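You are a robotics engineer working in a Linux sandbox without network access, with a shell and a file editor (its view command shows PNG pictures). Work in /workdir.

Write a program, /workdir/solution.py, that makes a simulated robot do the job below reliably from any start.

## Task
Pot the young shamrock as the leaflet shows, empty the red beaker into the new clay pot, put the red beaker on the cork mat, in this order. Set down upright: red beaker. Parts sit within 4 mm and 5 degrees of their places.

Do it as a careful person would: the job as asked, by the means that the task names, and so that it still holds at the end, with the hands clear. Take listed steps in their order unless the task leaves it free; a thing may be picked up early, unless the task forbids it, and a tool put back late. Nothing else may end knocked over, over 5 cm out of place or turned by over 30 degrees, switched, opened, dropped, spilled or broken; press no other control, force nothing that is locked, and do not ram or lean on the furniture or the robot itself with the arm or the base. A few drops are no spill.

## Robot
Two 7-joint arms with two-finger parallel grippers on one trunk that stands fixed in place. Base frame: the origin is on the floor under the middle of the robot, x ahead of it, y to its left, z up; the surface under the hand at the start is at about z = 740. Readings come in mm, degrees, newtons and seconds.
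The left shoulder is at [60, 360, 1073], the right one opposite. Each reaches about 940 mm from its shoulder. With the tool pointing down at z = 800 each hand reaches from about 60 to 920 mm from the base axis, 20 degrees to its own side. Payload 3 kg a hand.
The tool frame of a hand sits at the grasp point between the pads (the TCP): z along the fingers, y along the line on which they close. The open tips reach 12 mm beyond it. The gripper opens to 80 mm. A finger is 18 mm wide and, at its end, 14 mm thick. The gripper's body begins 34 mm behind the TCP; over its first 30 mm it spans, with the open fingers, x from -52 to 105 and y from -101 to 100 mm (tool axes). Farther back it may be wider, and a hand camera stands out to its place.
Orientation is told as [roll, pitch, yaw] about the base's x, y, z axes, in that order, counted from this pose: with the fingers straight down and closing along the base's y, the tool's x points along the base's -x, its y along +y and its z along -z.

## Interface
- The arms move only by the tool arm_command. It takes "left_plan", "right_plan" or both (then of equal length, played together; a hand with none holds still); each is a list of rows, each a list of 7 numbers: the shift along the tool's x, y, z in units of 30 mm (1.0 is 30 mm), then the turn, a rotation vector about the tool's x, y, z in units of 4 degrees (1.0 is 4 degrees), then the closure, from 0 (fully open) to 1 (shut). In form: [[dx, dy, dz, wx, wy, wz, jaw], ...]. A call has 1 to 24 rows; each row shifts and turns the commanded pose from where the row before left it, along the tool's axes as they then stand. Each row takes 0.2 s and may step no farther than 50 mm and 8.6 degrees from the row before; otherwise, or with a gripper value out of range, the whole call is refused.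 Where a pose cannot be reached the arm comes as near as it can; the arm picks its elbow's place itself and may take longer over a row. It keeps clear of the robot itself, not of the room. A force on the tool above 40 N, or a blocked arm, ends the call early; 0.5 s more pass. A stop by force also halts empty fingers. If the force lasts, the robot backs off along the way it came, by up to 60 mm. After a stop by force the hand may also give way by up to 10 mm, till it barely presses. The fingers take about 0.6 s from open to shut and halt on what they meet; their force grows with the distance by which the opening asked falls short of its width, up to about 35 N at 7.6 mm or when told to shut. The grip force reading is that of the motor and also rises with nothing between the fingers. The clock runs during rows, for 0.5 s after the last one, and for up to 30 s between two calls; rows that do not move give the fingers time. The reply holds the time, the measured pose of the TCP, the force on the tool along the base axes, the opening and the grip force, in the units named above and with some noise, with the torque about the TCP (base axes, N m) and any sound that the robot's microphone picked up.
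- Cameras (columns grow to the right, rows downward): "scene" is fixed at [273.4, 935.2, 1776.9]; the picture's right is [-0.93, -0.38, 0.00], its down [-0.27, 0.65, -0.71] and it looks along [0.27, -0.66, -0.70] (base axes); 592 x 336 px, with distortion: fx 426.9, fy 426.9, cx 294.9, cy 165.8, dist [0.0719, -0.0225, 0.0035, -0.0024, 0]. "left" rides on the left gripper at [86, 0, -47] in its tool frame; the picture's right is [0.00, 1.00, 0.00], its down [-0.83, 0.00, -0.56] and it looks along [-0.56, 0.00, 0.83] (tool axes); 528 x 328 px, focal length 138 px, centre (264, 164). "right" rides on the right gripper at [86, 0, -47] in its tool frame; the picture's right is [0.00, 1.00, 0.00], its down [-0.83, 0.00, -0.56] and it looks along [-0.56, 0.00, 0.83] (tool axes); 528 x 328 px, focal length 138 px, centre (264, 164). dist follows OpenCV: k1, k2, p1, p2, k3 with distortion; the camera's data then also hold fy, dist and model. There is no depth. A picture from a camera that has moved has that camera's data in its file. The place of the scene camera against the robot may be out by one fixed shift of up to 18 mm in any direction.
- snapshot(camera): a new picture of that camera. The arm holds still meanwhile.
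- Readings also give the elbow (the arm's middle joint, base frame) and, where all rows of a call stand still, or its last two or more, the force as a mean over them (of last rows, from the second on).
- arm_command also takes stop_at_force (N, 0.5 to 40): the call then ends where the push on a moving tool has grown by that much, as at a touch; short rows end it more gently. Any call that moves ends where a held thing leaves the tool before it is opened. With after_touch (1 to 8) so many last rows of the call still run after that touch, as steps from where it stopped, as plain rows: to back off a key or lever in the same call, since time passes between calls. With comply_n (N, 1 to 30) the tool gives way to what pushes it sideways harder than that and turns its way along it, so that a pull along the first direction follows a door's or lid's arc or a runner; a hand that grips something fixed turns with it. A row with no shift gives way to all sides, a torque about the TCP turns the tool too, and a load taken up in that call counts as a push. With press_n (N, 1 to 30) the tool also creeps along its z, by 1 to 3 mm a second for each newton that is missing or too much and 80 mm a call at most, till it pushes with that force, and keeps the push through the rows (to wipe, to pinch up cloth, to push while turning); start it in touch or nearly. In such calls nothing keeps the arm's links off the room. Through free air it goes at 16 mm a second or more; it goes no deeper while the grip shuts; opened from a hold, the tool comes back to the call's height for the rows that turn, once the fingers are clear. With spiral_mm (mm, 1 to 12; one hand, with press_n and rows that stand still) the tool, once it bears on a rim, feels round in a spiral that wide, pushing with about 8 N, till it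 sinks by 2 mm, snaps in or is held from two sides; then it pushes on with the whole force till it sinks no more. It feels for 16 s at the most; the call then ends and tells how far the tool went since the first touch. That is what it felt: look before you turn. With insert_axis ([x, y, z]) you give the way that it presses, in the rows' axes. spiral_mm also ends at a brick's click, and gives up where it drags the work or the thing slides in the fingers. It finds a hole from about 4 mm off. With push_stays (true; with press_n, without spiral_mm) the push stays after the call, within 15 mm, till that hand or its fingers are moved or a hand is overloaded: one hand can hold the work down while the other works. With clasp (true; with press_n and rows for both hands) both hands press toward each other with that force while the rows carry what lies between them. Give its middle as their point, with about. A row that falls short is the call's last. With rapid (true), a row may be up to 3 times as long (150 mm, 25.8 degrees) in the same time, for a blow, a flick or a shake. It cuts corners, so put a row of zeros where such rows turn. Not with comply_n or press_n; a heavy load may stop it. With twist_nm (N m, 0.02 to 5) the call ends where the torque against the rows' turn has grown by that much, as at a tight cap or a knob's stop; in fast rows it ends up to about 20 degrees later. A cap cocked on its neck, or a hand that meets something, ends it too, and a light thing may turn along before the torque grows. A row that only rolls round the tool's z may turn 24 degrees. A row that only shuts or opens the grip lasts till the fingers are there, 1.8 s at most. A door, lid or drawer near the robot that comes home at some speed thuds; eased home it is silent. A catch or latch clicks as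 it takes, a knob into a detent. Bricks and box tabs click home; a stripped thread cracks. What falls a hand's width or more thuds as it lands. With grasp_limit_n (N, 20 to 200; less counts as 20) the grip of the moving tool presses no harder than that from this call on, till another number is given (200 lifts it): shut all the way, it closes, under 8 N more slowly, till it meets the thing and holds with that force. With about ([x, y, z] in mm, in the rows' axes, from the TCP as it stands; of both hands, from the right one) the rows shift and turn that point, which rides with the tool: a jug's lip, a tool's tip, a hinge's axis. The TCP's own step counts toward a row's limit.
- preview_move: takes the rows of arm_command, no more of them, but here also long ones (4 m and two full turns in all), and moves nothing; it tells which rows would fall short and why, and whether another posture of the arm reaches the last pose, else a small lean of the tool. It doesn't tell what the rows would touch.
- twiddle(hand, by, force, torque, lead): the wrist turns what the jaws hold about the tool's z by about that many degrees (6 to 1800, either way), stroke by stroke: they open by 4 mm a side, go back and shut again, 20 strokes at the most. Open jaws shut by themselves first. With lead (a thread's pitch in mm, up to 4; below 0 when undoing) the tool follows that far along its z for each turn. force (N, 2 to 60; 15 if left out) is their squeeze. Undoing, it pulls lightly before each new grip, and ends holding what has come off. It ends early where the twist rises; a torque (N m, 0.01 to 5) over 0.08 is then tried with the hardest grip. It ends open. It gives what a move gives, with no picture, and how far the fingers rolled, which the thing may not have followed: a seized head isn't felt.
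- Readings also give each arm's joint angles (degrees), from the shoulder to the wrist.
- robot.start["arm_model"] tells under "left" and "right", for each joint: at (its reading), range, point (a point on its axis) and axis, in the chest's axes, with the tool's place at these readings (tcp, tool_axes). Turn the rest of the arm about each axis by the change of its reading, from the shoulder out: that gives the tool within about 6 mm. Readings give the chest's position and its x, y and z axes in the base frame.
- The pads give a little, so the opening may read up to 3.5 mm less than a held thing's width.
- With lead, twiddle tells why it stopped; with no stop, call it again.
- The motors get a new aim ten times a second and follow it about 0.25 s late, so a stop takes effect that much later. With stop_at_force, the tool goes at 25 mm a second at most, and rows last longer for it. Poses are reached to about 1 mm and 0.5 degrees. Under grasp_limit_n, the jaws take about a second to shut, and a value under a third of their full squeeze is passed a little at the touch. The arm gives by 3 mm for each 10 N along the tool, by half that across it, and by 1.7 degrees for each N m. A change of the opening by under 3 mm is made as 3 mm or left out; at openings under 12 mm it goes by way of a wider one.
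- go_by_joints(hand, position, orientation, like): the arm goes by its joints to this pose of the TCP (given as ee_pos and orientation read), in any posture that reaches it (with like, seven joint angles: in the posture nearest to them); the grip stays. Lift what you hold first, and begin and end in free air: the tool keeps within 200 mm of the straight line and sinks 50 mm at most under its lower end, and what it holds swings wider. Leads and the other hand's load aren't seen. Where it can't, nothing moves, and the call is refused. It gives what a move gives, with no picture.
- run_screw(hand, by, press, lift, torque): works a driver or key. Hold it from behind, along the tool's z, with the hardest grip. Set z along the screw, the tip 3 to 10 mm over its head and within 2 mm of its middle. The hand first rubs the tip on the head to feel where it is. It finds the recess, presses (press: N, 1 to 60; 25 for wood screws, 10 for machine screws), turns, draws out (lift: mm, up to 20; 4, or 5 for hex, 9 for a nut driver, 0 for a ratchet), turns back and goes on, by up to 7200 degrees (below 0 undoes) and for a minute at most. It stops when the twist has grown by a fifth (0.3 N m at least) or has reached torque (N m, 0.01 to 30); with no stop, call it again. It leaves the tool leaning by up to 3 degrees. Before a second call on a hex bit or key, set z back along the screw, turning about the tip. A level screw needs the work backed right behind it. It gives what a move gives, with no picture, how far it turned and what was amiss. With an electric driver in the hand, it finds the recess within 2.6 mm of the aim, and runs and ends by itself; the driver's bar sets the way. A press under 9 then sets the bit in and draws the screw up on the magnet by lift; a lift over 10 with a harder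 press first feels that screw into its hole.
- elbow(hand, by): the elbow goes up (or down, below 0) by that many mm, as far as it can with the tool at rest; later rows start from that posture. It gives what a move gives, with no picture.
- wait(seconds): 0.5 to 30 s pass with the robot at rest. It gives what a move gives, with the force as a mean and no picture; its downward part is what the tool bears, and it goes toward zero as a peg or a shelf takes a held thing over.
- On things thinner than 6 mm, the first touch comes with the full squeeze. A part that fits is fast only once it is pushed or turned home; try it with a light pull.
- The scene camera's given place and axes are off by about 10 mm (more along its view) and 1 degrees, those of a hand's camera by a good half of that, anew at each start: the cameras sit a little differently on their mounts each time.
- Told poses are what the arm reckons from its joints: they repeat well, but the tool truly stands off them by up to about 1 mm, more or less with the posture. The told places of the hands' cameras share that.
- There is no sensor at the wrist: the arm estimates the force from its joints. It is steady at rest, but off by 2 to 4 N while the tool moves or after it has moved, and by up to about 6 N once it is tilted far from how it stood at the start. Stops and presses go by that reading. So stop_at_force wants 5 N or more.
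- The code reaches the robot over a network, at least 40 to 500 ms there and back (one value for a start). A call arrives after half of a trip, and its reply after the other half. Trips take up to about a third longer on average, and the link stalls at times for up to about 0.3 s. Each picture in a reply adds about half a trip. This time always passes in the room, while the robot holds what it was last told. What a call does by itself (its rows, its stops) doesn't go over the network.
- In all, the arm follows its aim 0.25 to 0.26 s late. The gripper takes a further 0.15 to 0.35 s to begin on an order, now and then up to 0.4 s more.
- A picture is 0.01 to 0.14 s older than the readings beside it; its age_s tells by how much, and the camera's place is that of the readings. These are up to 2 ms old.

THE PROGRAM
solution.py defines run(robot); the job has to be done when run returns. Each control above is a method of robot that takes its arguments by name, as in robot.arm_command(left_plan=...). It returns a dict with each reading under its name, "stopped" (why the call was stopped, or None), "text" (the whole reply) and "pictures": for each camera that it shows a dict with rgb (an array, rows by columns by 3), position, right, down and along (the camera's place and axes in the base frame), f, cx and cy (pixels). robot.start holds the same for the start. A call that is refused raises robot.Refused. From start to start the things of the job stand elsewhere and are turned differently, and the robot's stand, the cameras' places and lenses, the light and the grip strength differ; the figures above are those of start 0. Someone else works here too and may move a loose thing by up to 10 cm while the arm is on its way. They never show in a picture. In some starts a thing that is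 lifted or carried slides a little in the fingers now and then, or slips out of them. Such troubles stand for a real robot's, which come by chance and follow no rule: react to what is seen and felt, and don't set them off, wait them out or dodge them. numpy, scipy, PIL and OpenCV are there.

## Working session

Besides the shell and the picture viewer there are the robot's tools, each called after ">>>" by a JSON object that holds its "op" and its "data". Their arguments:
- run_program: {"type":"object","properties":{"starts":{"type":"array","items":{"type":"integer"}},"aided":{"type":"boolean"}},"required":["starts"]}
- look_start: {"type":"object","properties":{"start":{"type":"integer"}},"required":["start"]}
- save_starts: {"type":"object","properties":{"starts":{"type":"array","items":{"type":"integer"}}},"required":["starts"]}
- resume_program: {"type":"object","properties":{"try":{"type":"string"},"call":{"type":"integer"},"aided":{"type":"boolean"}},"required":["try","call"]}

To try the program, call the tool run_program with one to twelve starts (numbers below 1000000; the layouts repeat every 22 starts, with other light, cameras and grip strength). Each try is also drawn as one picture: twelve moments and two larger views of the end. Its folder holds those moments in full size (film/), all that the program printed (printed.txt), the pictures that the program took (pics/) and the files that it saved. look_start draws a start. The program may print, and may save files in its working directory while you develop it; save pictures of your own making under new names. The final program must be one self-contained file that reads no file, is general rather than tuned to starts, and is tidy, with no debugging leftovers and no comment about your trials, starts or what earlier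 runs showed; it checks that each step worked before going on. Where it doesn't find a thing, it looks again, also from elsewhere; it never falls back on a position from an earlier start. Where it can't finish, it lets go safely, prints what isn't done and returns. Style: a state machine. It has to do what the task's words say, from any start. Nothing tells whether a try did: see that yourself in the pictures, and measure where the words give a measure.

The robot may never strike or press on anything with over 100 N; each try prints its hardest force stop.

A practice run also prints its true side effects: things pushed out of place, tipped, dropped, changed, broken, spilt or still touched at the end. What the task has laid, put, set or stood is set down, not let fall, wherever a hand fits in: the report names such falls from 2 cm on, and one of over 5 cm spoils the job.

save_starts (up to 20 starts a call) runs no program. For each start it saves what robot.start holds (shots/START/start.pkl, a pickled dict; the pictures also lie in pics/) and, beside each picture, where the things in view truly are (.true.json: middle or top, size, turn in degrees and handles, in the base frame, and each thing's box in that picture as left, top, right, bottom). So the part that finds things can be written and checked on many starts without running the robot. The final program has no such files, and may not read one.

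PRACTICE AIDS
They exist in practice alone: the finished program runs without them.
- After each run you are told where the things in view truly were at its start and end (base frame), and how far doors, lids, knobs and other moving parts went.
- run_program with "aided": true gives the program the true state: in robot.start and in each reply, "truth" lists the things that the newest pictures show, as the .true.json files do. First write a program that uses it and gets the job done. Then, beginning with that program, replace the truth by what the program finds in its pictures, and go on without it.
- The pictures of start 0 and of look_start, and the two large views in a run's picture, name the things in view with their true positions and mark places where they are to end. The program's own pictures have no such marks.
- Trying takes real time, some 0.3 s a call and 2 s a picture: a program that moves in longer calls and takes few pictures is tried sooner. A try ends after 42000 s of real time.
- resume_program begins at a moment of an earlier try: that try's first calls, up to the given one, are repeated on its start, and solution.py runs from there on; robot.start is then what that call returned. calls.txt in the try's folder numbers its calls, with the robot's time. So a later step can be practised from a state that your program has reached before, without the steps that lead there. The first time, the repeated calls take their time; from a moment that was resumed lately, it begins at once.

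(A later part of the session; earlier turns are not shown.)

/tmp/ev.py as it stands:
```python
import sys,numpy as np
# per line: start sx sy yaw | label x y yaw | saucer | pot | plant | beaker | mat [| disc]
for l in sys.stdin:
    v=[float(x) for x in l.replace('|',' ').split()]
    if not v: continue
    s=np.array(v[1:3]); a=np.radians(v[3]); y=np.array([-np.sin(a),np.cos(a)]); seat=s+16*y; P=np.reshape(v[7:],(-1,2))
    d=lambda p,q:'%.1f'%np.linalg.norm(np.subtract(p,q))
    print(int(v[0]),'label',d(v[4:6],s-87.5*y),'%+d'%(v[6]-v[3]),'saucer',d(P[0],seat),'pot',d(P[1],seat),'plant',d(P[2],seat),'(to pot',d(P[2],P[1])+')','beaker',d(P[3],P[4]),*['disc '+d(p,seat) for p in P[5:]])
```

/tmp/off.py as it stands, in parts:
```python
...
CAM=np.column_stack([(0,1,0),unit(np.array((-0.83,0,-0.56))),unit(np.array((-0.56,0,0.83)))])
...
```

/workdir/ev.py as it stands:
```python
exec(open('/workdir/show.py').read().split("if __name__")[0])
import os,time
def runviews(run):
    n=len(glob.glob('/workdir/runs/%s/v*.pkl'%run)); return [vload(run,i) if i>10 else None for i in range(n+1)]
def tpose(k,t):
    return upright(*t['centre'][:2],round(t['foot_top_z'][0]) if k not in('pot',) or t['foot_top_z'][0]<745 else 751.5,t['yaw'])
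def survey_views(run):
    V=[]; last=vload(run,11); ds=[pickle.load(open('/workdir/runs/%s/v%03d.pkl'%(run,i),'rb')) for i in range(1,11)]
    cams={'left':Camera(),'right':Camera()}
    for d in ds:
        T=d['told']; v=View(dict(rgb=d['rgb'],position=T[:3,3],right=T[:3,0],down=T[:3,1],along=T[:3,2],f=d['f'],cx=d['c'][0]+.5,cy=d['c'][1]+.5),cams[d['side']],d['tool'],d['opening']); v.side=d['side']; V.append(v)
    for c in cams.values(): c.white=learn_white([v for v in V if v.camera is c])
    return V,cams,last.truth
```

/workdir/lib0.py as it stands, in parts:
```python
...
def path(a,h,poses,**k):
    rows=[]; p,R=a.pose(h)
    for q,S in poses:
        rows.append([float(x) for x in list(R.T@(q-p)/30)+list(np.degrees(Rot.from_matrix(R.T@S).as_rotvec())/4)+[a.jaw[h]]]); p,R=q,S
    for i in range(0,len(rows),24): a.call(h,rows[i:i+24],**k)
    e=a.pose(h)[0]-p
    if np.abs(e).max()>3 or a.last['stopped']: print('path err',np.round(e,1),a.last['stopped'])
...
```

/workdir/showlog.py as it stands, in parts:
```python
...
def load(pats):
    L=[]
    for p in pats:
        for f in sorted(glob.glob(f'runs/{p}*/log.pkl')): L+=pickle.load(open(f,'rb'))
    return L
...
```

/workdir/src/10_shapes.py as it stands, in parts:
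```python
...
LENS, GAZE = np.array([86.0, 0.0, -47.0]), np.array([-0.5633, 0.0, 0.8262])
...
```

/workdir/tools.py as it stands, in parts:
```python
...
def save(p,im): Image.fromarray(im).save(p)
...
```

```bash
cd /workdir; python3 /tmp/ev.py <<'E'
1046 688 28 57 761 -18 57 674 37 674 37 676 38 620 -320 619 -321 675 37
1047 805 -172 -81 719 -185 -81 820 -168 820 -168 820 -169 710 -528 710 -528
1048 766 -48 -84 679 -58 -84 781 -47 781 -47 780 -46 642 -395 642 -393
1049 786 -97 -110 704 -67 -110 802 -103 802 -103 802 -102 651 -373 650 -374
1050 788 -122 -96 701 -112 -96 804 -124 803 -123 804 -122 737 -460 736 -460 803 -123
1051 769 -23 -91 682 -21 -91 784 -23 785 -24 785 -22 730 -316 729 -318
E
for r in runs/151_*; do echo $r $(wc -c < $r/printed.txt); cat $r/printed.txt; done; ls runs/151_start1051 runs/151_start1051/pics | head -20; grep -v "snapshot$\|arm_command$" runs/151_start1051/calls.txt | head -40; cat /tmp/off.py | head -60
```

```text
1046 label 1.7 +0 saucer 0.6 pot 0.6 plant 1.9 (to pot 2.2) beaker 1.4 disc 0.5
1047 label 0.8 +0 saucer 1.7 pot 1.7 plant 0.9 (to pot 1.0) beaker 0.0
1048 label 0.9 +0 saucer 1.1 pot 1.1 plant 1.9 (to pot 1.4) beaker 2.0
1049 label 0.2 +0 saucer 1.1 pot 1.1 plant 1.1 (to pot 1.0) beaker 1.4
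1050 label 0.9 +0 saucer 0.3 pot 1.1 plant 1.7 (to pot 1.4) beaker 1.0 disc 1.1
1051 label 0.7 +0 saucer 1.0 pot 0.7 plant 1.3 (to pot 2.0) beaker 2.2
runs/151_start1046 0
runs/151_start1047 0
runs/151_start1048 0
runs/151_start1049 0
runs/151_start1050 0
runs/151_start1051 0
runs/151_start1051:
calls.txt
film
film.png
pics
printed.txt
solution.py

runs/151_start1051/pics:
000_left.json
000_left.png
000_right.json
000_right.png
000_scene.json
000_scene.png
005_left.json
005_left.png
007_left.json
007_left.png
010_left.json
2 3.3 s go_by_joints
14 22.4 s go_by_joints
28 69.4 s go_by_joints
34 83.5 s go_by_joints
47 115.8 s go_by_joints
68 150.4 s go_by_joints
88 185.2 s go_by_joints
109 223.0 s go_by_joints
114 237.1 s go_by_joints
134 271.1 s go_by_joints
139 282.0 s go_by_joints
160 320.4 s go_by_joints
192 365.9 s go_by_joints
197 373.1 s go_by_joints
220 415.6 s go_by_joints
261 489.2 s wait
300 563.2 s wait
316 599.8 s go_by_joints
375 696.7 s wait
391 734.1 s go_by_joints
398 744.0 s go_by_joints
# offline views of an unaided try
import sys,json; sys.path.insert(0,'/workdir')
from show import *
from PIL import Image
CAM=np.column_stack([(0,1,0),unit(np.array((-0.83,0,-0.56))),unit(np.array((-0.56,0,0.83)))])
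def pic(f,cam,opening=80,held=None):
    d=json.load(open(f[:-4]+'.json')); d['rgb']=np.array(Image.open(f).convert('RGB'))
    A=np.column_stack([d[k] for k in ('right','down','along')])@CAM.T; A=Rotation.from_matrix(A).as_matrix()
    tool=frame(np.array(d['position'])-A@LENS,A)
    return View(d,cam,tool,opening,World({'beaker':tool@held}) if held is not None else None)
def cams(run):
    C={s:Camera() for s in ('left','right')}
    fs=[f for f in sorted(glob.glob('/workdir/runs/%s/pics/*.png'%run)) if not f.split('/')[-1].startswith('000')][:10]
    V=[pic(f,C[f.split('_')[-1][:-4]]) for f in fs]; W=World()
    for c in C.values(): c.white=learn_white([v for v in V if v.camera is c])
    for n in LANDMARKS: W[n]=search(n,V,W,margin=12)[0]
    fit(V,W,dict.fromkeys(LANDMARKS,RESTING),(8,6,4,3,2,1.5),tuple(C.values()))
    return C
if __name__=='__main__':
    print(json.load(open('/workdir/runs/139_start1033/pics/342_left.json')))
    for run,names in (('139_start1033','342_left 345_left 349_left 351_left 353_left 355_left 358_left 360_left 362_left 369_left 371_left'),):
        C=cams(run); print([place_of(c.mount).round(1) for c in C.values()])
        held=inverse(HANDLING['beaker'].grips[0].tool); h0=held
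        for n in names.split():
            v=pic('/workdir/runs/%s/pics/%s.png'%(run,n),C[n[4:]],53,held); r=fit_brim(v)
            if r.support>SURE: held=inverse(v.tool)@r.pose
            print(n,'support %.2f'%r.support,'read %.1f'%place_of(inverse(v.tool)@r.pose-h0)[0],'held %.1f'%place_of(held-h0)[0])
```

View /workdir/runs/151_start1051/film.png

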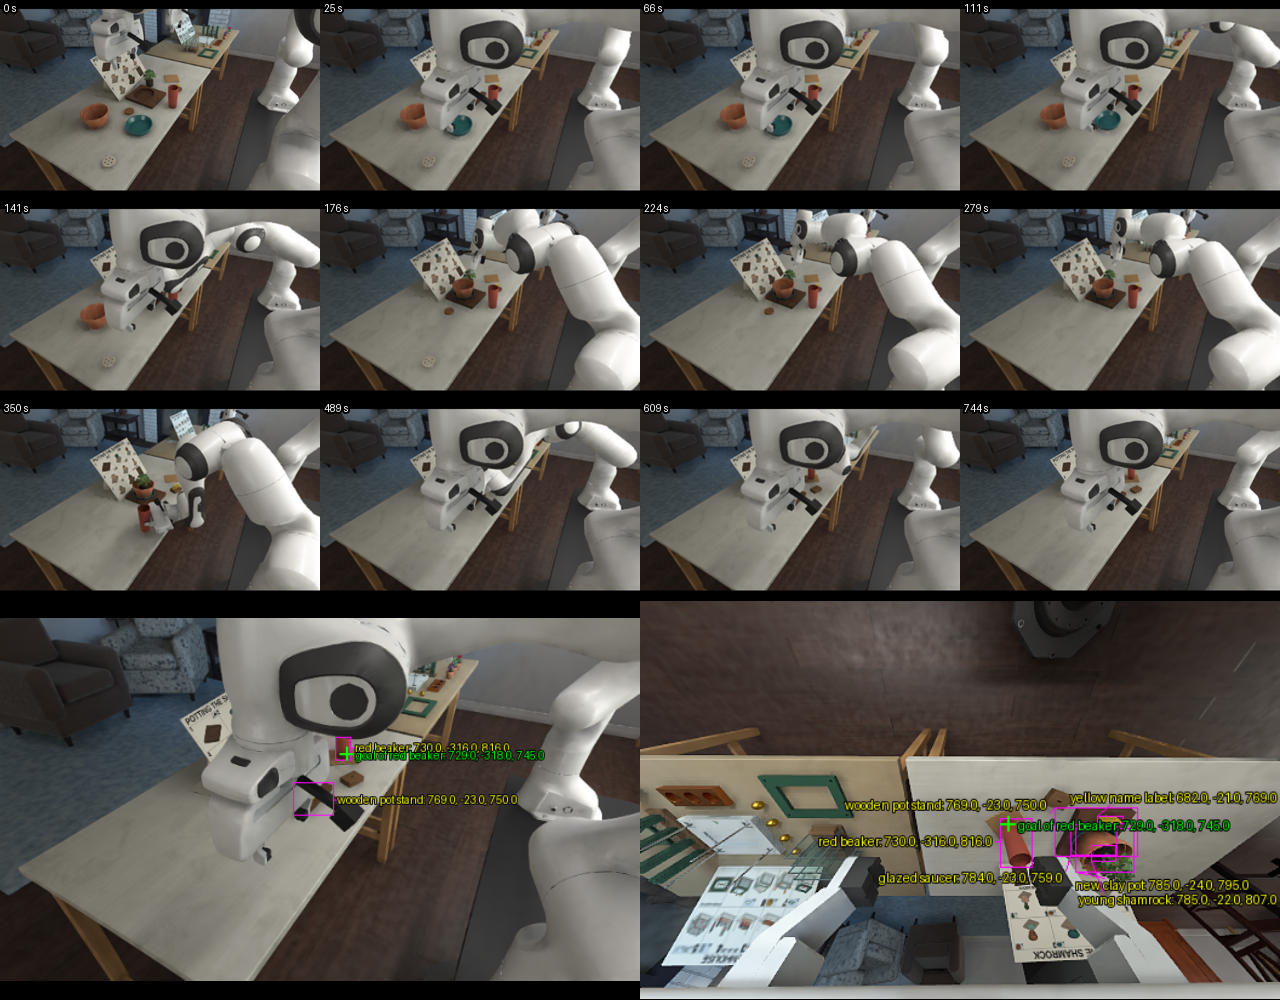

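```bash
cd /workdir; cat > /tmp/tl.py <<'E'
# timeline of an unaided try from its pictures' camera data
import sys,json,glob,re; sys.path.insert(0,'/workdir'); sys.path.insert(0,'/tmp')
from off import *
run=sys.argv[1]; lo,hi=int(sys.argv[2]),int(sys.argv[3]); prev=0; out=[]
for l in open('/workdir/runs/%s/calls.txt'%run):
    n,t,_,k=l.split()[:4]; n=int(n); t=float(t)
    if lo<=n<=hi:
        if k=='snapshot':
            f=glob.glob('/workdir/runs/%s/pics/%03d_*.json'%(run,n))
            d=json.load(open(f[0])); A=np.column_stack([d[k] for k in ('right','down','along')])@CAM.T; p=np.array(d['position'])-A@LENS
            print(' '.join(out),'| #%d %.0fs %s tcp'%(n,t,f[0].split('_')[-1][0]),p.round().astype(int),'z',A[:,2].round(2),'x',A[:,0].round(2)); out=[]
        else: out.append('%s%.1f'%({'arm_command':'a','go_by_joints':'J','wait':'W'}.get(k,k),t-prev))
    prev=t
E
python3 /tmp/tl.py 151_start1051 215 398
```

```text
Traceback (most recent call last):
  File "/tmp/tl.py", line 10, in <module>
    d=json.load(open(f[0])); A=np.column_stack([d[k] for k in ('right','down','along')])@CAM.T; p=np.array(d['position'])-A@LENS
                     ~^^^
IndexError: list index out of range
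```

```bash
cd /workdir; ls runs/151_start1051/pics | grep json | tr '\n' ' ' | cut -c1-1800; echo; grep snapshot runs/151_start1051/calls.txt | cut -d' ' -f1 | tr '\n' ' '
```

```text
000_left.json 000_right.json 000_scene.json 005_left.json 007_left.json 010_left.json 012_left.json 015_left.json 020_right.json 022_right.json 025_right.json 027_right.json 030_right.json 033_right.json 040_right.json 048_right.json 051_right.json 053_right.json 055_right.json 058_right.json 065_right.json 068_right.json 070_right.json 074_right.json 077_right.json 084_right.json 089_left.json 091_left.json 094_left.json 098_left.json 101_left.json 108_left.json 114_left.json 116_left.json 118_left.json 123_left.json 126_left.json 138_left.json 144_left.json 146_left.json 148_left.json 153_left.json 155_left.json 166_left.json 171_right.json 173_right.json 175_right.json 180_right.json 182_right.json 190_right.json 194_left.json 196_left.json 198_left.json 201_left.json 203_left.json 205_left.json 207_left.json 209_left.json 213_left.json 215_left.json 230_left.json 235_left.json 237_left.json 239_left.json 243_left.json 246_left.json 254_left.json 260_right.json 262_right.json 264_right.json 266_right.json 268_right.json 270_right.json 272_right.json 275_right.json 279_right.json 281_right.json 285_right.json 287_right.json 289_right.json 291_right.json 293_right.json 295_right.json 297_right.json 299_right.json 304_right.json 306_right.json 309_right.json 312_right.json 314_right.json 316_right.json 318_right.json 320_right.json 322_right.json 324_right.json 326_right.json 328_right.json 331_right.json 333_right.json 335_right.json 337_right.json 339_right.json 341_right.json 347_right.json 349_right.json 362_right.json 365_right.json 367_right.json 369_right.json 371_right.json 373_right.json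 375_right.json 377_right.json 379_right.json 383_right.json 385_right.json 389_right.json 391_right.json 393_right.json 395_right.json 397_right.json 399_right.json 401_right.j

4 6 8 10 12 16 18 20 22 24 26 31 37 39 41 43 45 50 52 54 58 60 66 70 72 74 78 80 86 91 93 95 99 102 112 117 119 121 125 127 137 141 143 145 149 151 158 162 164 166 168 170 172 174 176 180 182 195 200 202 204 208 210 218 223 225 227 229 231 233 235 237 241 243 246 248 250 252 254 256 258 260 264 266 269 271 273 275 277 279 281 283 285 287 289 291 293 295 297 299 304 306 319 321 323 325 327 329 331 333 335 339 341 344 346 348 350 352 354 356 358 360 362 364 366 368 370 372 374 379 381 394 396 
```

```bash
cd /workdir; cat > /tmp/tl.py <<'E'
# timeline of an unaided try from its pictures' camera data
import sys,json,glob,re; sys.path.insert(0,'/workdir'); sys.path.insert(0,'/tmp')
from off import *
run=sys.argv[1]; lo,hi=int(sys.argv[2]),int(sys.argv[3]); prev=0; out=[]
F=iter([f for f in sorted(glob.glob('/workdir/runs/%s/pics/*.json'%run)) if '/000_' not in f])
for l in open('/workdir/runs/%s/calls.txt'%run):
    n,t,_,k=l.split()[:4]; n=int(n); t=float(t)
    if k=='snapshot': f=next(F)
    if lo<=n<=hi:
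        if k=='snapshot':
            d=json.load(open(f)); A=np.column_stack([d[k] for k in ('right','down','along')])@CAM.T; p=np.array(d['position'])-A@LENS
            print(' '.join(out),'| #%d %.0fs %s'%(n,t,f.split('/')[-1][:5]),p.round().astype(int),'tilt %.0f'%np.degrees(np.arccos(A[2,0]))); out=[]
        else: out.append('%s%.1f'%({'arm_command':'a','go_by_joints':'J','wait':'W'}.get(k,k),t-prev))
    prev=t
E
python3 /tmp/tl.py 151_start1051 27 398
```

```text
a9.5 J3.5 a1.9 a4.3 | #31 76s 040_r [562 251 806] tilt 90
a2.2 a2.3 J3.2 a1.0 a2.2 | #37 87s 048_r [545 250 979] tilt 62
a2.2 | #39 89s 051_r [586 133 995] tilt 76
a2.2 | #41 91s 053_r [614 218 880] tilt 76
a1.8 | #43 93s 055_r [666 107 901] tilt 76
a3.8 | #45 97s 058_r [646 116 901] tilt 90
a13.7 J4.9 a1.9 a4.3 | #50 122s 065_r [551 216 807] tilt 90
a1.8 | #52 124s 068_r [560 210 786] tilt 90
a1.7 | #54 126s 070_r [570 205 767] tilt 90
a1.2 a1.2 a1.7 | #58 130s 074_r [570 205 790] tilt 90
a3.4 | #60 134s 077_r [734  24 836] tilt 89
a1.2 a3.3 a1.0 a2.0 a3.4 | #66 145s 084_r [742  11 881] tilt 62
a2.3 J3.1 a4.3 | #70 155s 089_l [804 347 866] tilt 90
a1.8 | #72 157s 091_l [807 345 843] tilt 90
a1.8 | #74 159s 094_l [808 345 821] tilt 90
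a1.1 a1.4 a1.6 | #78 163s 098_l [808 345 845] tilt 90
a4.0 | #80 167s 101_l [737  23 881] tilt 90
a1.3 a3.0 a1.1 a2.0 a1.7 | #86 176s 108_l [715 -48 960] tilt 76
a4.9 J4.0 a1.7 a4.4 | #91 192s 114_l [646 467 803] tilt 88
a1.7 | #93 193s 116_l [645 466 780] tilt 88
a1.7 | #95 195s 118_l [643 467 758] tilt 88
a1.1 a1.9 a1.6 | #99 200s 123_l [643 466 781] tilt 88
a3.6 a3.2 | #102 207s 126_l [782 -24 885] tilt 97
a1.4 a4.0 a1.4 a1.4 a2.1 a2.1 J3.6 a1.3 a4.5 | #112 229s 138_l [727 -71 892] tilt 76
a5.3 J2.9 a1.7 a4.3 | #117 243s 144_l [776 150 804] tilt 88
a1.8 | #119 245s 146_l [775 152 781] tilt 88
a1.8 | #121 247s 148_l [774 152 758] tilt 88
a1.2 a1.9 a1.6 | #125 252s 153_l [774 152 782] tilt 88
a3.5 | #127 256s 155_l [784 -23 886] tilt 97
a1.4 a4.3 a1.3 a1.2 a2.1 a2.1 J3.1 a1.0 a4.4 | #137 277s 166_l [731 -72 906] tilt 76
a2.0 J3.4 a3.5 | #141 286s 171_r [ 795 -149  892] tilt 113
a1.7 | #143 288s 173_r [ 803 -151  872] tilt 114
a1.8 | #145 290s 175_r [ 811 -155  852] tilt 113
a1.3 a2.9 a1.6 | #149 295s 180_r [ 809 -154  875] tilt 114
a3.3 | #151 299s 182_r [772 -24 980] tilt 113
a1.5 a4.2 a1.3 a1.2 a2.0 a5.2 | #158 315s 190_r [741  12 943] tilt 62
a2.8 J3.0 a5.2 | #162 326s 194_l [529 -44 941] tilt 0
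a2.0 | #164 328s 196_l [530 -44 915] tilt 1
a2.0 | #166 330s 198_l [530 -45 889] tilt 1
a2.0 | #168 332s 201_l [530 -45 862] tilt 1
a1.9 | #170 334s 203_l [530 -45 835] tilt 1
a2.0 | #172 336s 205_l [530 -45 810] tilt 1
a1.8 | #174 338s 207_l [549 -34 809] tilt 0
a1.8 | #176 340s 209_l [568 -23 809] tilt 1
a1.2 a2.0 a1.7 | #180 345s 213_l [569 -22 832] tilt 1
a3.4 | #182 349s 215_l [599 237 831] tilt 1
a1.1 a2.1 a1.2 a1.3 a1.2 a1.3 a1.2 a2.1 a2.9 J2.7 a1.0 a1.8 | #195 369s 230_l [627 192 987] tilt 62
a1.8 J2.4 a1.6 a4.4 | #200 379s 235_l [ 612 -182  827] tilt 110
a1.9 | #202 381s 237_l [ 620 -184  806] tilt 110
a1.8 | #204 383s 239_l [ 627 -187  784] tilt 110
a1.2 a1.7 a1.7 | #208 388s 243_l [ 627 -186  809] tilt 110
a2.9 | #210 391s 246_l [681 -22 825] tilt 110
a1.2 a2.0 a2.3 a1.4 a1.3 a2.0 a1.7 | #218 403s 254_l [647 -19 955] tilt 104
a10.2 J2.5 a3.4 a3.2 | #223 422s 260_r [553 239 943] tilt 0
a1.9 | #225 424s 262_r [553 239 918] tilt 1
a2.0 | #227 427s 264_r [553 239 890] tilt 1
a1.9 | #229 429s 266_r [552 239 864] tilt 1
a2.0 | #231 431s 268_r [553 239 837] tilt 1
a2.0 | #233 433s 270_r [552 239 810] tilt 1
a1.7 | #235 435s 272_r [575 239 811] tilt 0
a1.8 | #237 437s 275_r [598 239 810] tilt 1
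a1.4 a1.7 a1.6 | #241 442s 279_r [599 240 834] tilt 1
a9.8 | #243 452s 281_r [662 -78 933] tilt 0
a6.8 a5.1 | #246 464s 285_r [661 -86 890] tilt 80
a3.9 | #248 468s 287_r [671 -80 888] tilt 100
a3.1 | #250 471s 289_r [676 -76 899] tilt 107
a3.1 | #252 474s 291_r [681 -74 908] tilt 115
a3.1 | #254 478s 293_r [ 725 -121  911] tilt 116
a3.3 | #256 481s 295_r [ 786 -136  914] tilt 118
a3.2 | #258 484s 297_r [ 724 -119  914] tilt 119
a3.1 | #260 488s 299_r [684 -71 916] tilt 120
W1.7 a4.4 a4.5 | #264 498s 304_r [663 -77 932] tilt 0
a5.1 | #266 503s 306_r [768 109 934] tilt 1
a2.9 a5.1 | #269 512s 309_r [775 114 893] tilt 80
a3.7 | #271 515s 312_r [775 103 889] tilt 100
a3.1 | #273 519s 314_r [774  96 900] tilt 108
a3.2 | #275 522s 316_r [775  89 911] tilt 115
a3.1 | #277 525s 318_r [804  88 912] tilt 117
a3.3 | #279 529s 320_r [832  77 914] tilt 118
a3.2 | #281 532s 322_r [803  86 915] tilt 119
a3.1 | #283 535s 324_r [774  86 917] tilt 120
a3.2 | #285 538s 326_r [803  84 919] tilt 121
a3.1 | #287 542s 328_r [830  74 922] tilt 123
a3.1 | #289 545s 331_r [802  82 924] tilt 124
a3.2 | #291 548s 333_r [774  81 926] tilt 125
a3.1 | #293 552s 335_r [802  81 929] tilt 127
a3.3 | #295 555s 337_r [828  71 931] tilt 127
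a3.2 | #297 558s 339_r [824  68 941] tilt 134
a3.1 | #299 562s 341_r [822  62 951] tilt 140
W1.7 a4.5 a4.4 a4.5 | #304 577s 347_r [768 110 973] tilt 1
a5.5 | #306 582s 349_r [ 726 -317  840] tilt 1
a1.1 a2.3 a1.2 a1.0 a1.3 a1.2 a1.0 a2.2 a2.9 J3.2 a1.1 a1.7 | #319 603s 362_r [ 719 -264  994] tilt 62
a6.7 | #321 610s 365_r [ 687 -298  949] tilt 1
a2.0 | #323 612s 367_r [ 686 -297  922] tilt 1
a1.9 | #325 614s 369_r [ 685 -298  896] tilt 1
a2.0 | #327 616s 371_r [ 686 -297  869] tilt 1
a2.0 | #329 618s 373_r [ 686 -297  842] tilt 1
a2.0 | #331 620s 375_r [ 686 -298  815] tilt 1
a1.7 | #333 622s 377_r [ 706 -307  816] tilt 1
a1.8 | #335 624s 379_r [ 726 -316  815] tilt 1
a1.2 a1.9 a1.7 | #339 629s 383_r [ 727 -316  840] tilt 1
a6.9 | #341 636s 385_r [662 -76 931] tilt 0
a4.4 a5.0 | #344 645s 389_r [660 -85 891] tilt 80
a3.8 | #346 649s 391_r [670 -79 888] tilt 100
a3.1 | #348 652s 393_r [675 -75 900] tilt 108
a3.1 | #350 656s 395_r [679 -73 909] tilt 115
a3.1 | #352 659s 397_r [ 724 -119  911] tilt 117
a3.1 | #354 662s 399_r [ 784 -137  914] tilt 118
a3.2 | #356 666s 401_r [ 724 -119  915] tilt 119
a3.1 | #358 669s 403_r [683 -70 916] tilt 120
a3.2 | #360 672s 405_r [ 725 -117  919] tilt 121
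a3.1 | #362 675s 407_r [ 784 -132  921] tilt 123
a3.1 | #364 679s 409_r [ 726 -114  923] tilt 124
a3.2 | #366 682s 412_r [686 -68 926] tilt 125
a3.1 | #368 685s 414_r [ 727 -114  927] tilt 126
a3.2 | #370 688s 416_r [ 782 -128  931] tilt 128
a3.1 | #372 692s 418_r [ 782 -124  941] tilt 134
a3.1 | #374 695s 420_r [ 781 -119  950] tilt 141
W1.7 a5.1 a5.0 a5.0 | #379 712s 425_r [661 -76 972] tilt 1
a4.0 | #381 716s 427_r [ 725 -317  838] tilt 1
a1.2 a2.1 a1.8 a1.2 a1.1 a1.2 a1.3 a2.0 a2.9 J3.2 a1.0 a1.7 | #394 737s 441_r [ 718 -264  994] tilt 62
a2.4 | #396 740s 443_r [743  13 944] tilt 62
```

```bash
cd /workdir; python3 - <<'E'
from PIL import Image
import numpy as np
d='runs/151_start1051/pics/'
ims=[Image.open(d+n+'.png').convert('RGB').rotate(180) for n in ('362_right','441_right','339_right','443_right')]
W=Image.new('RGB',(1584,984))
for k,im in enumerate(ims): W.paste(im.resize((792,492),Image.LANCZOS),(k%2*792,k//2*492))
W.save('tmp/a.png')
E
cat src/30_eyes.py | sed -n '/^def darkness/,/^def /p'
```

```text
def darkness(views, world, points):
    """How dark some points look in red, against the table, in the views that show them; 0 if none does."""
    levels = np.concatenate([view.sample(view.rgb[..., 0], view.shown(points, world)) / view.camera.white[0]
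                             for view in views])
    return 1 - np.median(levels) if len(levels) else 0.0


def fit_holes(views, region, ground):
```

View /workdir/tmp/a.png

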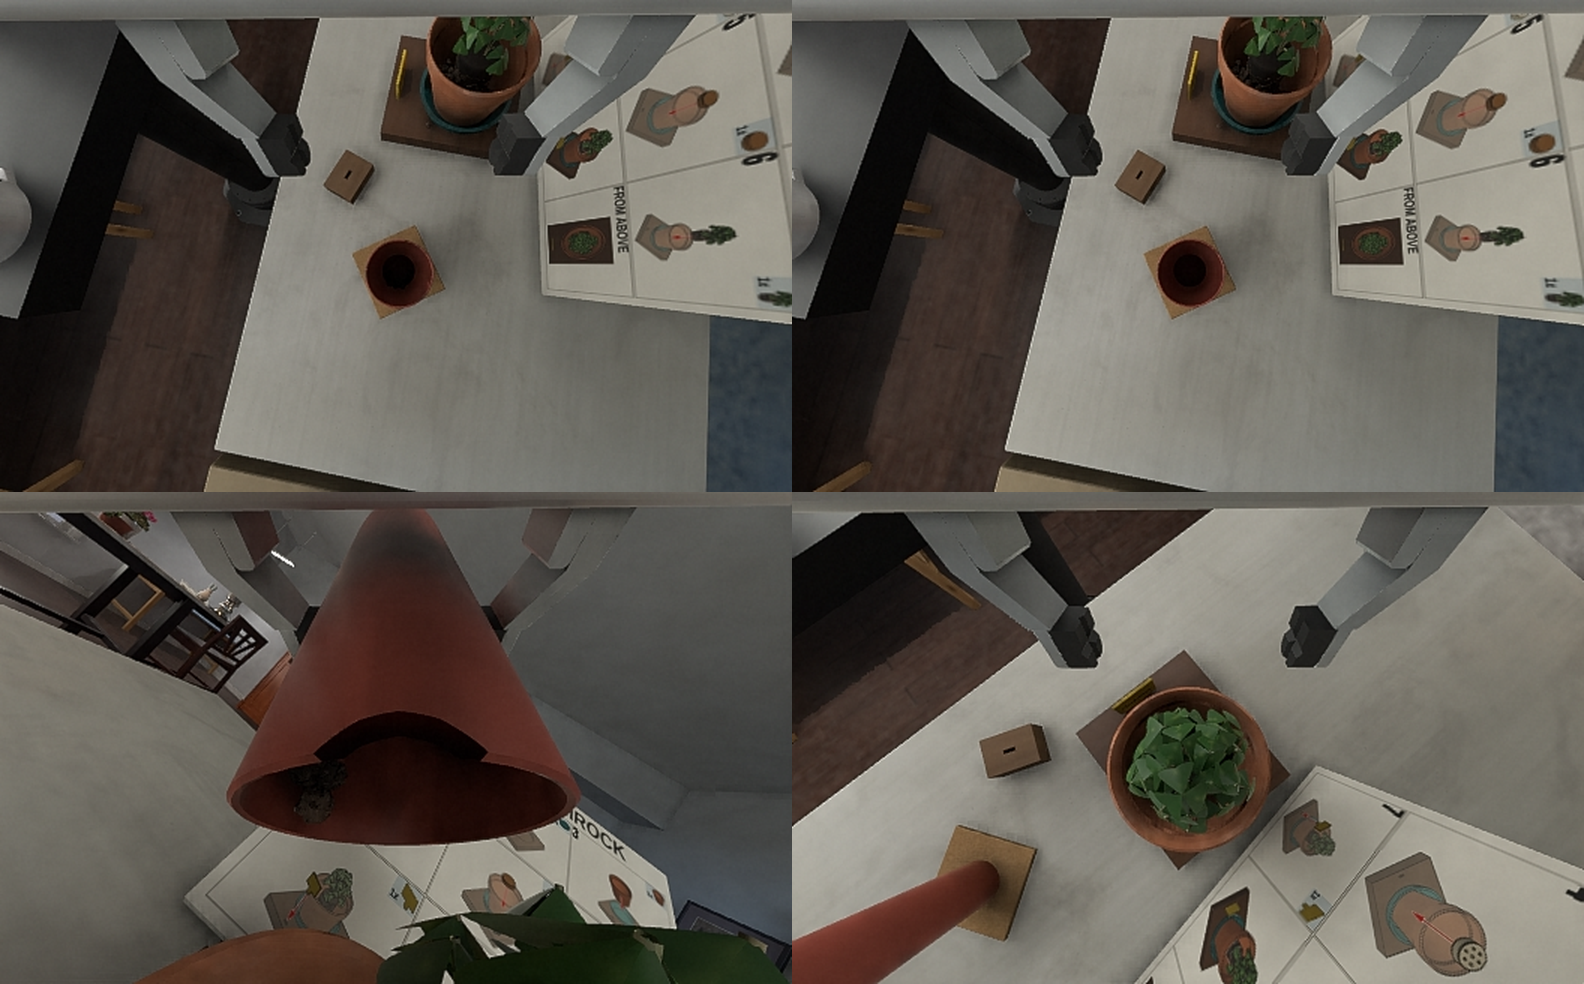

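```bash
cd /workdir; cat > /tmp/floors.py <<'E'
import sys,glob,json; sys.path.insert(0,'/workdir'); sys.path.insert(0,'/tmp')
from PIL import Image, ImageDraw
import numpy as np, cv2
runs=[r for p in sys.argv[1:] for r in sorted(glob.glob('/workdir/runs/%s_*'%p))]
W=Image.new('RGB',(6*260,520*((len(runs)+5)//6)))
for k,r in enumerate(runs):
    F=sorted(glob.glob(r+'/pics/*.png'))
    for row,(f,h) in enumerate(((F[-2],40),(F[-1],85))):
        im=Image.open(f).convert('RGB'); a=np.array(im).astype(float); d=json.load(open(f[:-4]+'.json'))
        p=np.array([0,0,-1.]); u=d['cx']+d['f']*(p@d['right'])/(p@d['along']); v=d['cy']+d['f']*(p@d['down'])/(p@d['along'])
        c=im.crop((int(u-h),int(v-h),int(u+h),int(v+h))).resize((260,260),Image.BICUBIC)
        c=Image.fromarray((255*(np.array(c)/255)**(.5 if row==0 else .75)).astype(np.uint8)); ImageDraw.Draw(c).text((3,3),r.split('start')[1],fill=(0,0,255))
        W.paste(c,(k%6*260,k//6*520+row*260))
W.save('/workdir/tmp/a.png')
E
python3 /tmp/floors.py 150 151
```

```text
(no output)
```

View /workdir/tmp/a.png

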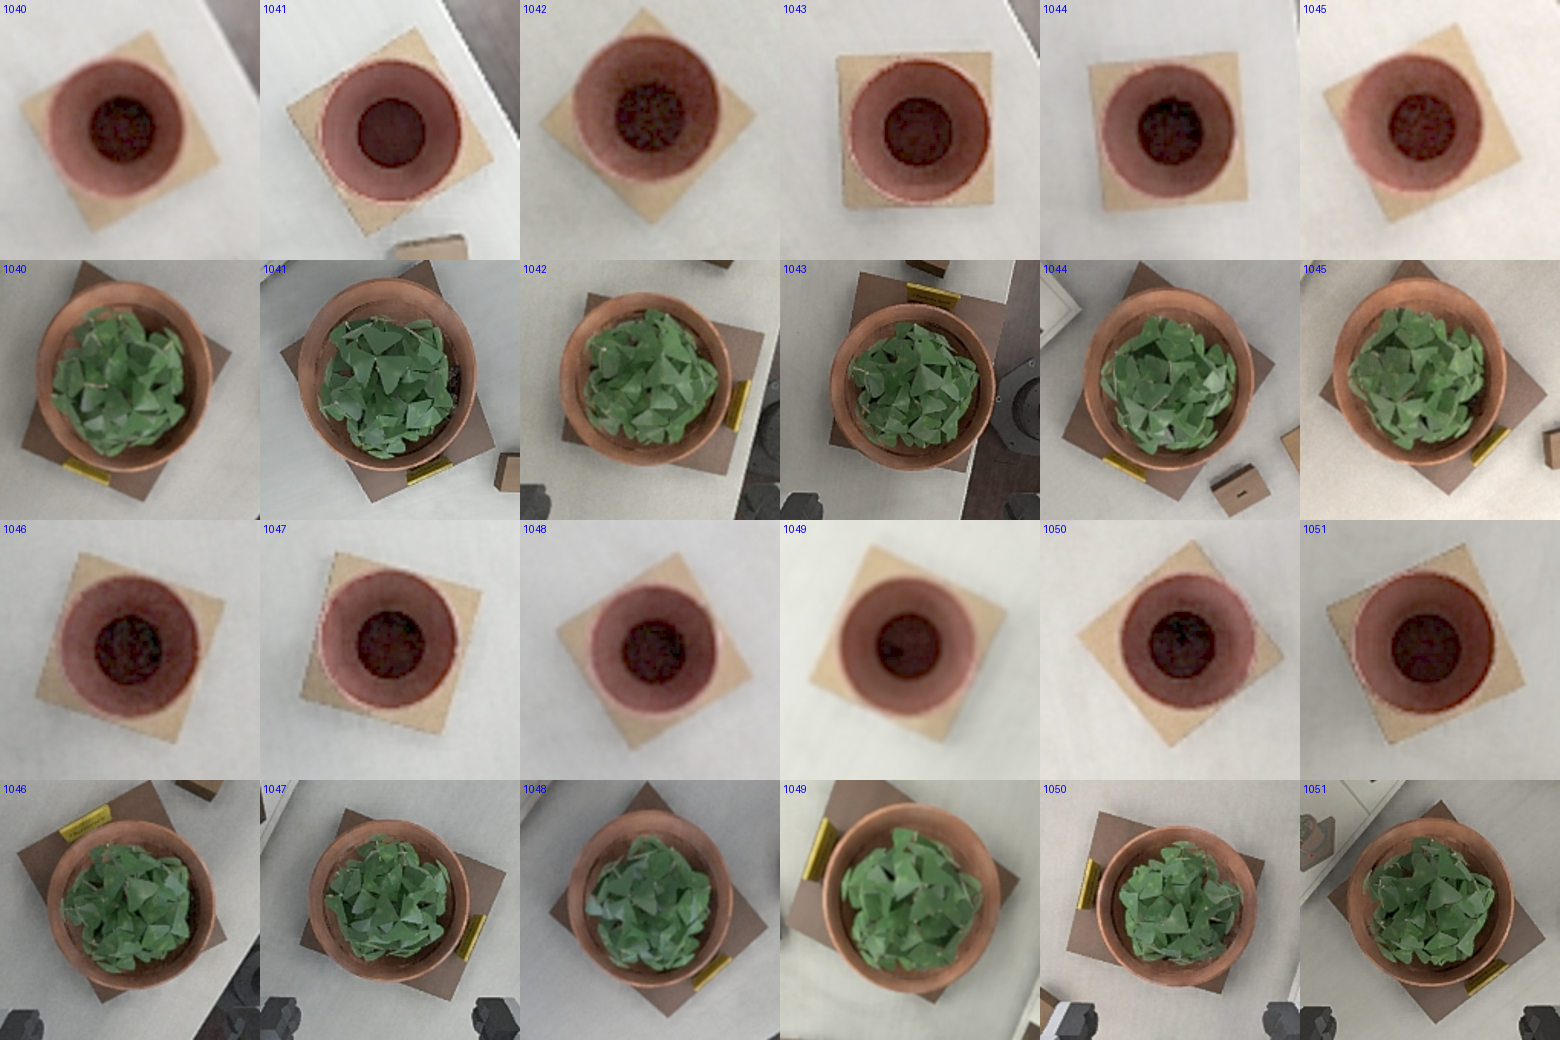

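```bash
cd /workdir; cat > /tmp/sheet.py <<'E'
import sys,glob
from PIL import Image, ImageDraw
import numpy as np
cols=4; sc=.75; ims=[]
for a in sys.argv[1:]:
    if a.startswith('cols='): cols=int(a[5:])
    elif a.startswith('s='): sc=float(a[2:])
    elif '_start' in a: run=a
    else:
        F=sorted(glob.glob('/workdir/runs/%s/pics/*.png'%run))
        f=F[int(a)] if a[0]=='-' else [f for f in F if f.split('/')[-1].startswith('%03d'%int(a))][0]
        im=Image.open(f).convert('RGB').rotate(180); im=Image.fromarray((255*(np.array(im)/255)**.7).astype(np.uint8)).resize((int(528*sc),int(328*sc)),Image.LANCZOS)
        ImageDraw.Draw(im).text((3,3),run[-4:]+' '+f.split('/')[-1][:5],fill=(0,0,255)); ims.append(im)
w,h=ims[0].size; W=Image.new('RGB',(cols*w,h*((len(ims)+cols-1)//cols)))
for k,im in enumerate(ims): W.paste(im,(k%cols*w,k//cols*h))
W.save('/workdir/tmp/a.png')
E
python3 /tmp/sheet.py 151_start1051 299 304 306 314 320 326 331 335 337 339 341 347 349 385 416 420; sed -n '/^def fit_brim/,/^def /p' src/30_eyes.py; sed -n '/    def follow/,/^    def [a-z_]*(.*$/p' src/20_arm.py | head -70
```

```text
def fit_brim(view):
    """The held beaker's pose from how far up its far wall the red reaches: the lens is too near to see more."""
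    pose, heights = view.load["beaker"], np.arange(115.0, 165.0, 0.25)
    away = bearing(view.tool[:3, 2] @ pose[:3, :3])
    wall = np.array([28.5 * heading(away + aside) for aside in range(-50, 51, 5)])[:, None] + heights[:, None] * UP
    red = view.sample(view.likeness("beaker"), view.project(apply(pose, wall)))
    # Glare and soil only ever make the wall seem lower, and a tipped beaker only slides toward its mouth.
    height = np.percentile(heights[np.cumsum(red - 0.5, axis=1).argmax(axis=1)], 75)
    slide = np.clip(height - BRIM, -9.0 * (pose[2, 2] > 0.5), 9.0)
    return Fit(pose @ frame(UP * slide * (abs(slide) > 1.5)), np.mean(red[:, :20] > 0.5), len(wall))


def surroundings(pose, span):
    def follow(self, poses, step=30.0, turn=6.0, linger=1e-3, shake=0.0, **options):
        """Move through the poses, easing in and out. True if the tool got there.

        A row goes at most a step and a turn, and each leg lingers for at least so many rows. The tool may shake to
        and fro along its x on the way.
        """
        track = [self.pose] + list(poses)
        efforts = [max(*np.divide(apart(a, b), (step, turn)), linger) for a, b in zip(track, track[1:])]
        marks = np.concatenate([[0.0], np.cumsum(efforts)])
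        calls = int(np.ceil(marks[-1] / 22))
        count = int(np.ceil(marks[-1] / calls + 1.6))
        pace = np.minimum(1.0, np.minimum(np.arange(1, count + 1), np.arange(count, 0, -1)) / 2.5)
        for call in range(calls):
            rows, last = [], self.pose
            for row, mark in enumerate((call + np.cumsum(pace) / pace.sum()) * marks[-1] / calls, 1):
                leg = min(np.searchsorted(marks, mark), len(efforts)) - 1
                pose = blend(track[leg], track[leg + 1], (mark - marks[leg]) / efforts[leg])
                pose = pose @ frame((shake * (-1) ** row * (row < count), 0.0, 0.0))
                shift = last[:3, :3].T @ (place_of(pose) - place_of(last))
                rows.append([*(shift / 30).tolist(), *(turn_between(last, pose) / 4).tolist(), self.closure])
                last = pose
            self.command(rows, **options)
            distance, angle = apart(self.pose, last)
            if self.readings["stopped"] or distance > 5 or angle > 3:
                return False
        return True

    def swing(self, pose, joints):
```

View /workdir/tmp/a.png

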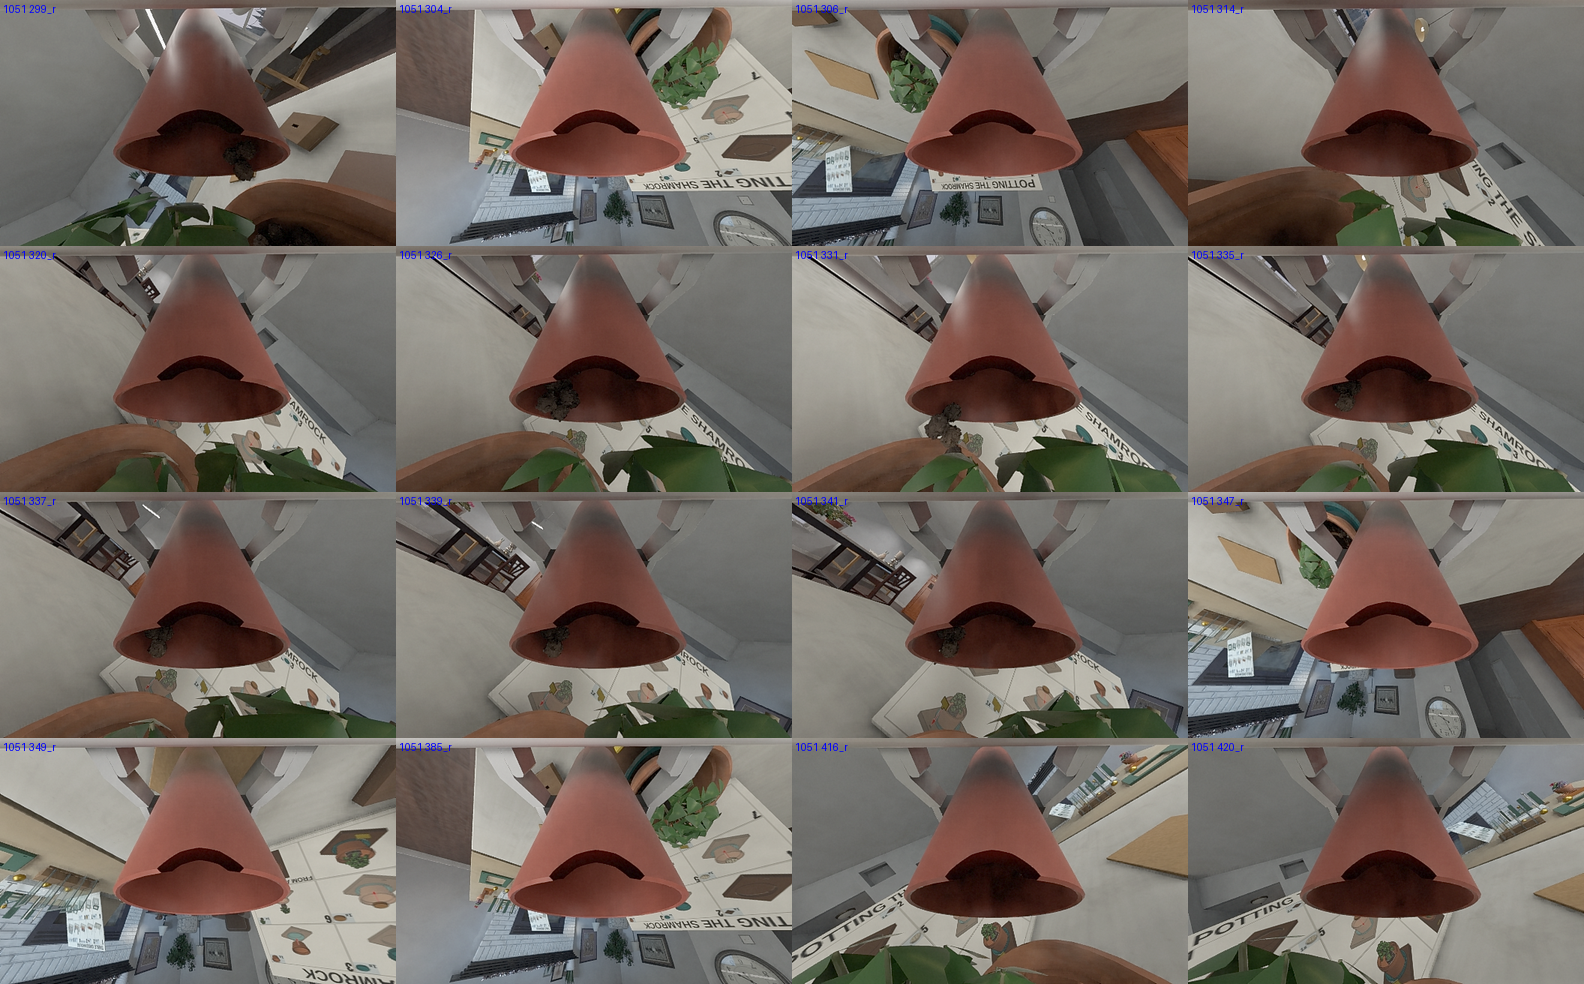

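```bash
cd /workdir; cat > /tmp/lips.py <<'E'
import sys,glob,json; sys.path.insert(0,'/workdir'); sys.path.insert(0,'/tmp')
from PIL import Image, ImageDraw
import numpy as np
unit=lambda v:v/np.linalg.norm(v)
CAM=np.column_stack([(0,1,0),unit(np.array((-0.83,0,-0.56))),unit(np.array((-0.56,0,0.83)))])
runs=[r for p in sys.argv[1:] for r in sorted(glob.glob('/workdir/runs/%s_*'%p))]
tiles=[]
for r in runs:
    for f in sorted(glob.glob(r+'/pics/*.json')):
        d=json.load(open(f))
        if 'scene' in f: continue
        A=np.column_stack([d[k] for k in ('right','down','along')])@CAM.T; t=np.degrees(np.arccos(A[2,0]))
        if t>137:
            im=Image.open(f[:-5]+'.png').convert('RGB').rotate(180).crop((134,110,394,270)); im=Image.fromarray((255*(np.array(im)/255)**.55).astype(np.uint8))
            ImageDraw.Draw(im).text((3,3),r.split('start')[1]+' '+f.split('/')[-1][:5]+' %.0f'%t,fill=(0,0,255)); tiles.append(im)
W=Image.new('RGB',(6*260,160*((len(tiles)+5)//6)))
for k,im in enumerate(tiles): W.paste(im,(k%6*260,k//6*160))
W.save('/workdir/tmp/a.png'); print(len(tiles))
E
python3 /tmp/lips.py 143 144 150 151
```

```text
29/tmp/lips.py:12: RuntimeWarning: invalid value encountered in arccos
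  A=np.column_stack([d[k] for k in ('right','down','along')])@CAM.T; t=np.degrees(np.arccos(A[2,0]))
```

View /workdir/tmp/a.png

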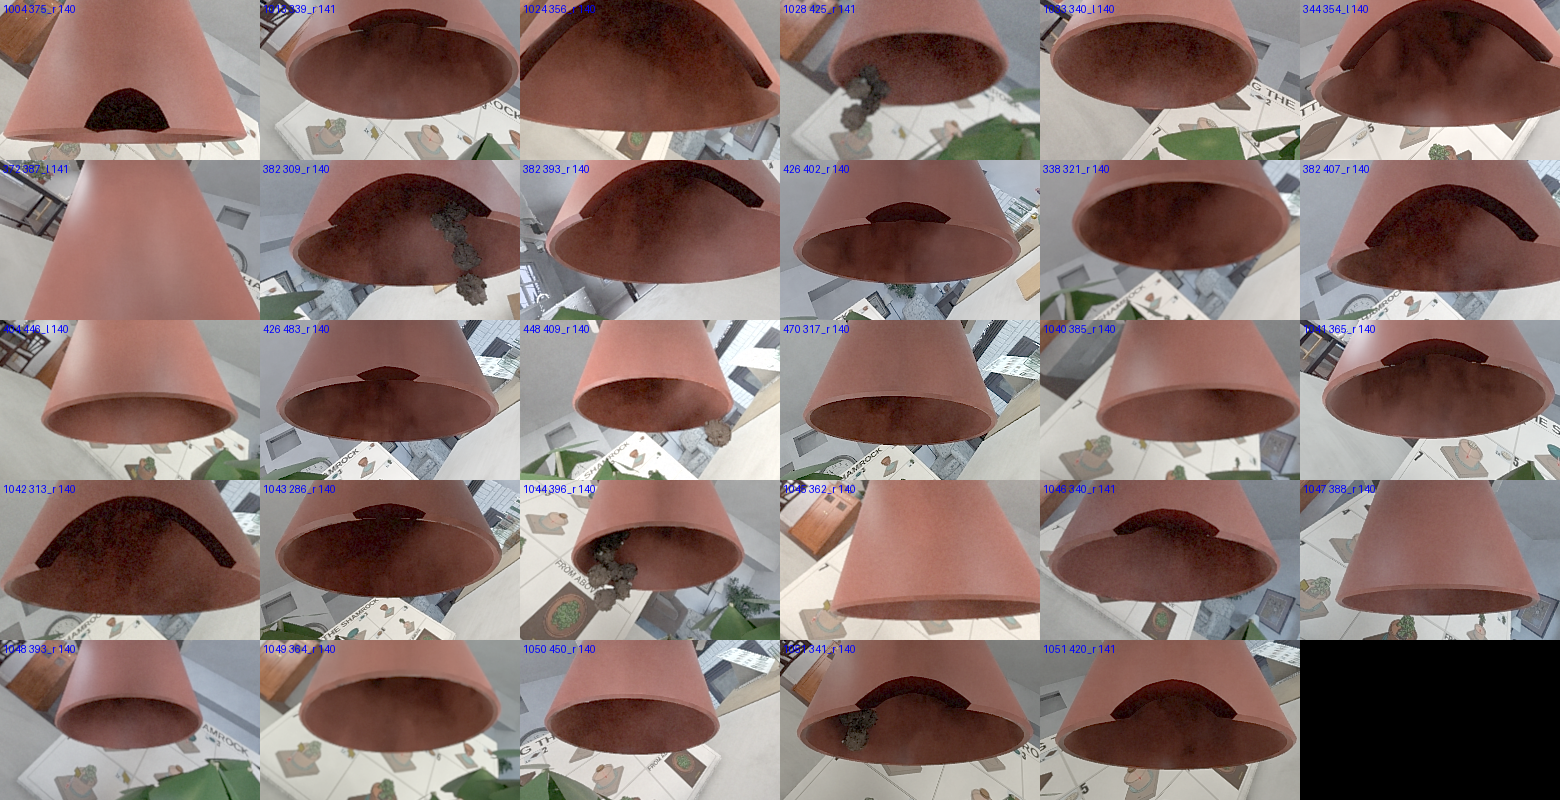

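```bash
cd /workdir; cat > /tmp/lips2.py <<'E'
import sys,glob,json
from PIL import Image, ImageDraw
import numpy as np
unit=lambda v:v/np.linalg.norm(v)
CAM=np.column_stack([(0,1,0),unit(np.array((-0.83,0,-0.56))),unit(np.array((-0.56,0,0.83)))])
tiles=[]
for a in sys.argv[1:]:
    r,n=a.split(':'); F=sorted(glob.glob('/workdir/runs/%s/pics/*.json'%r)); k=[i for i,f in enumerate(F) if f.split('/')[-1].startswith(n)][0]
    for f in F[k-5:k+1]:
        d=json.load(open(f)); A=np.column_stack([d[k] for k in ('right','down','along')])@CAM.T; t=np.degrees(np.arccos(np.clip(A[2,0],-1,1)))
        im=Image.open(f[:-5]+'.png').convert('RGB').rotate(180).crop((134,120,394,290)); im=Image.fromarray((255*(np.array(im)/255)**.55).astype(np.uint8))
        ImageDraw.Draw(im).text((3,3),r.split('start')[1]+' '+f.split('/')[-1][:5]+' %.0f'%t,fill=(0,0,255)); tiles.append(im)
W=Image.new('RGB',(6*260,170*((len(tiles)+5)//6)))
for k,im in enumerate(tiles): W.paste(im,(k%6*260,k//6*170))
W.save('/workdir/tmp/a.png')
E
python3 /tmp/lips2.py 143_start1028:425 143_start382:309 144_start448:409 150_start1044:396 151_start1051:341 151_start1050:450 151_start1049:364
```

```text
(no output)
```

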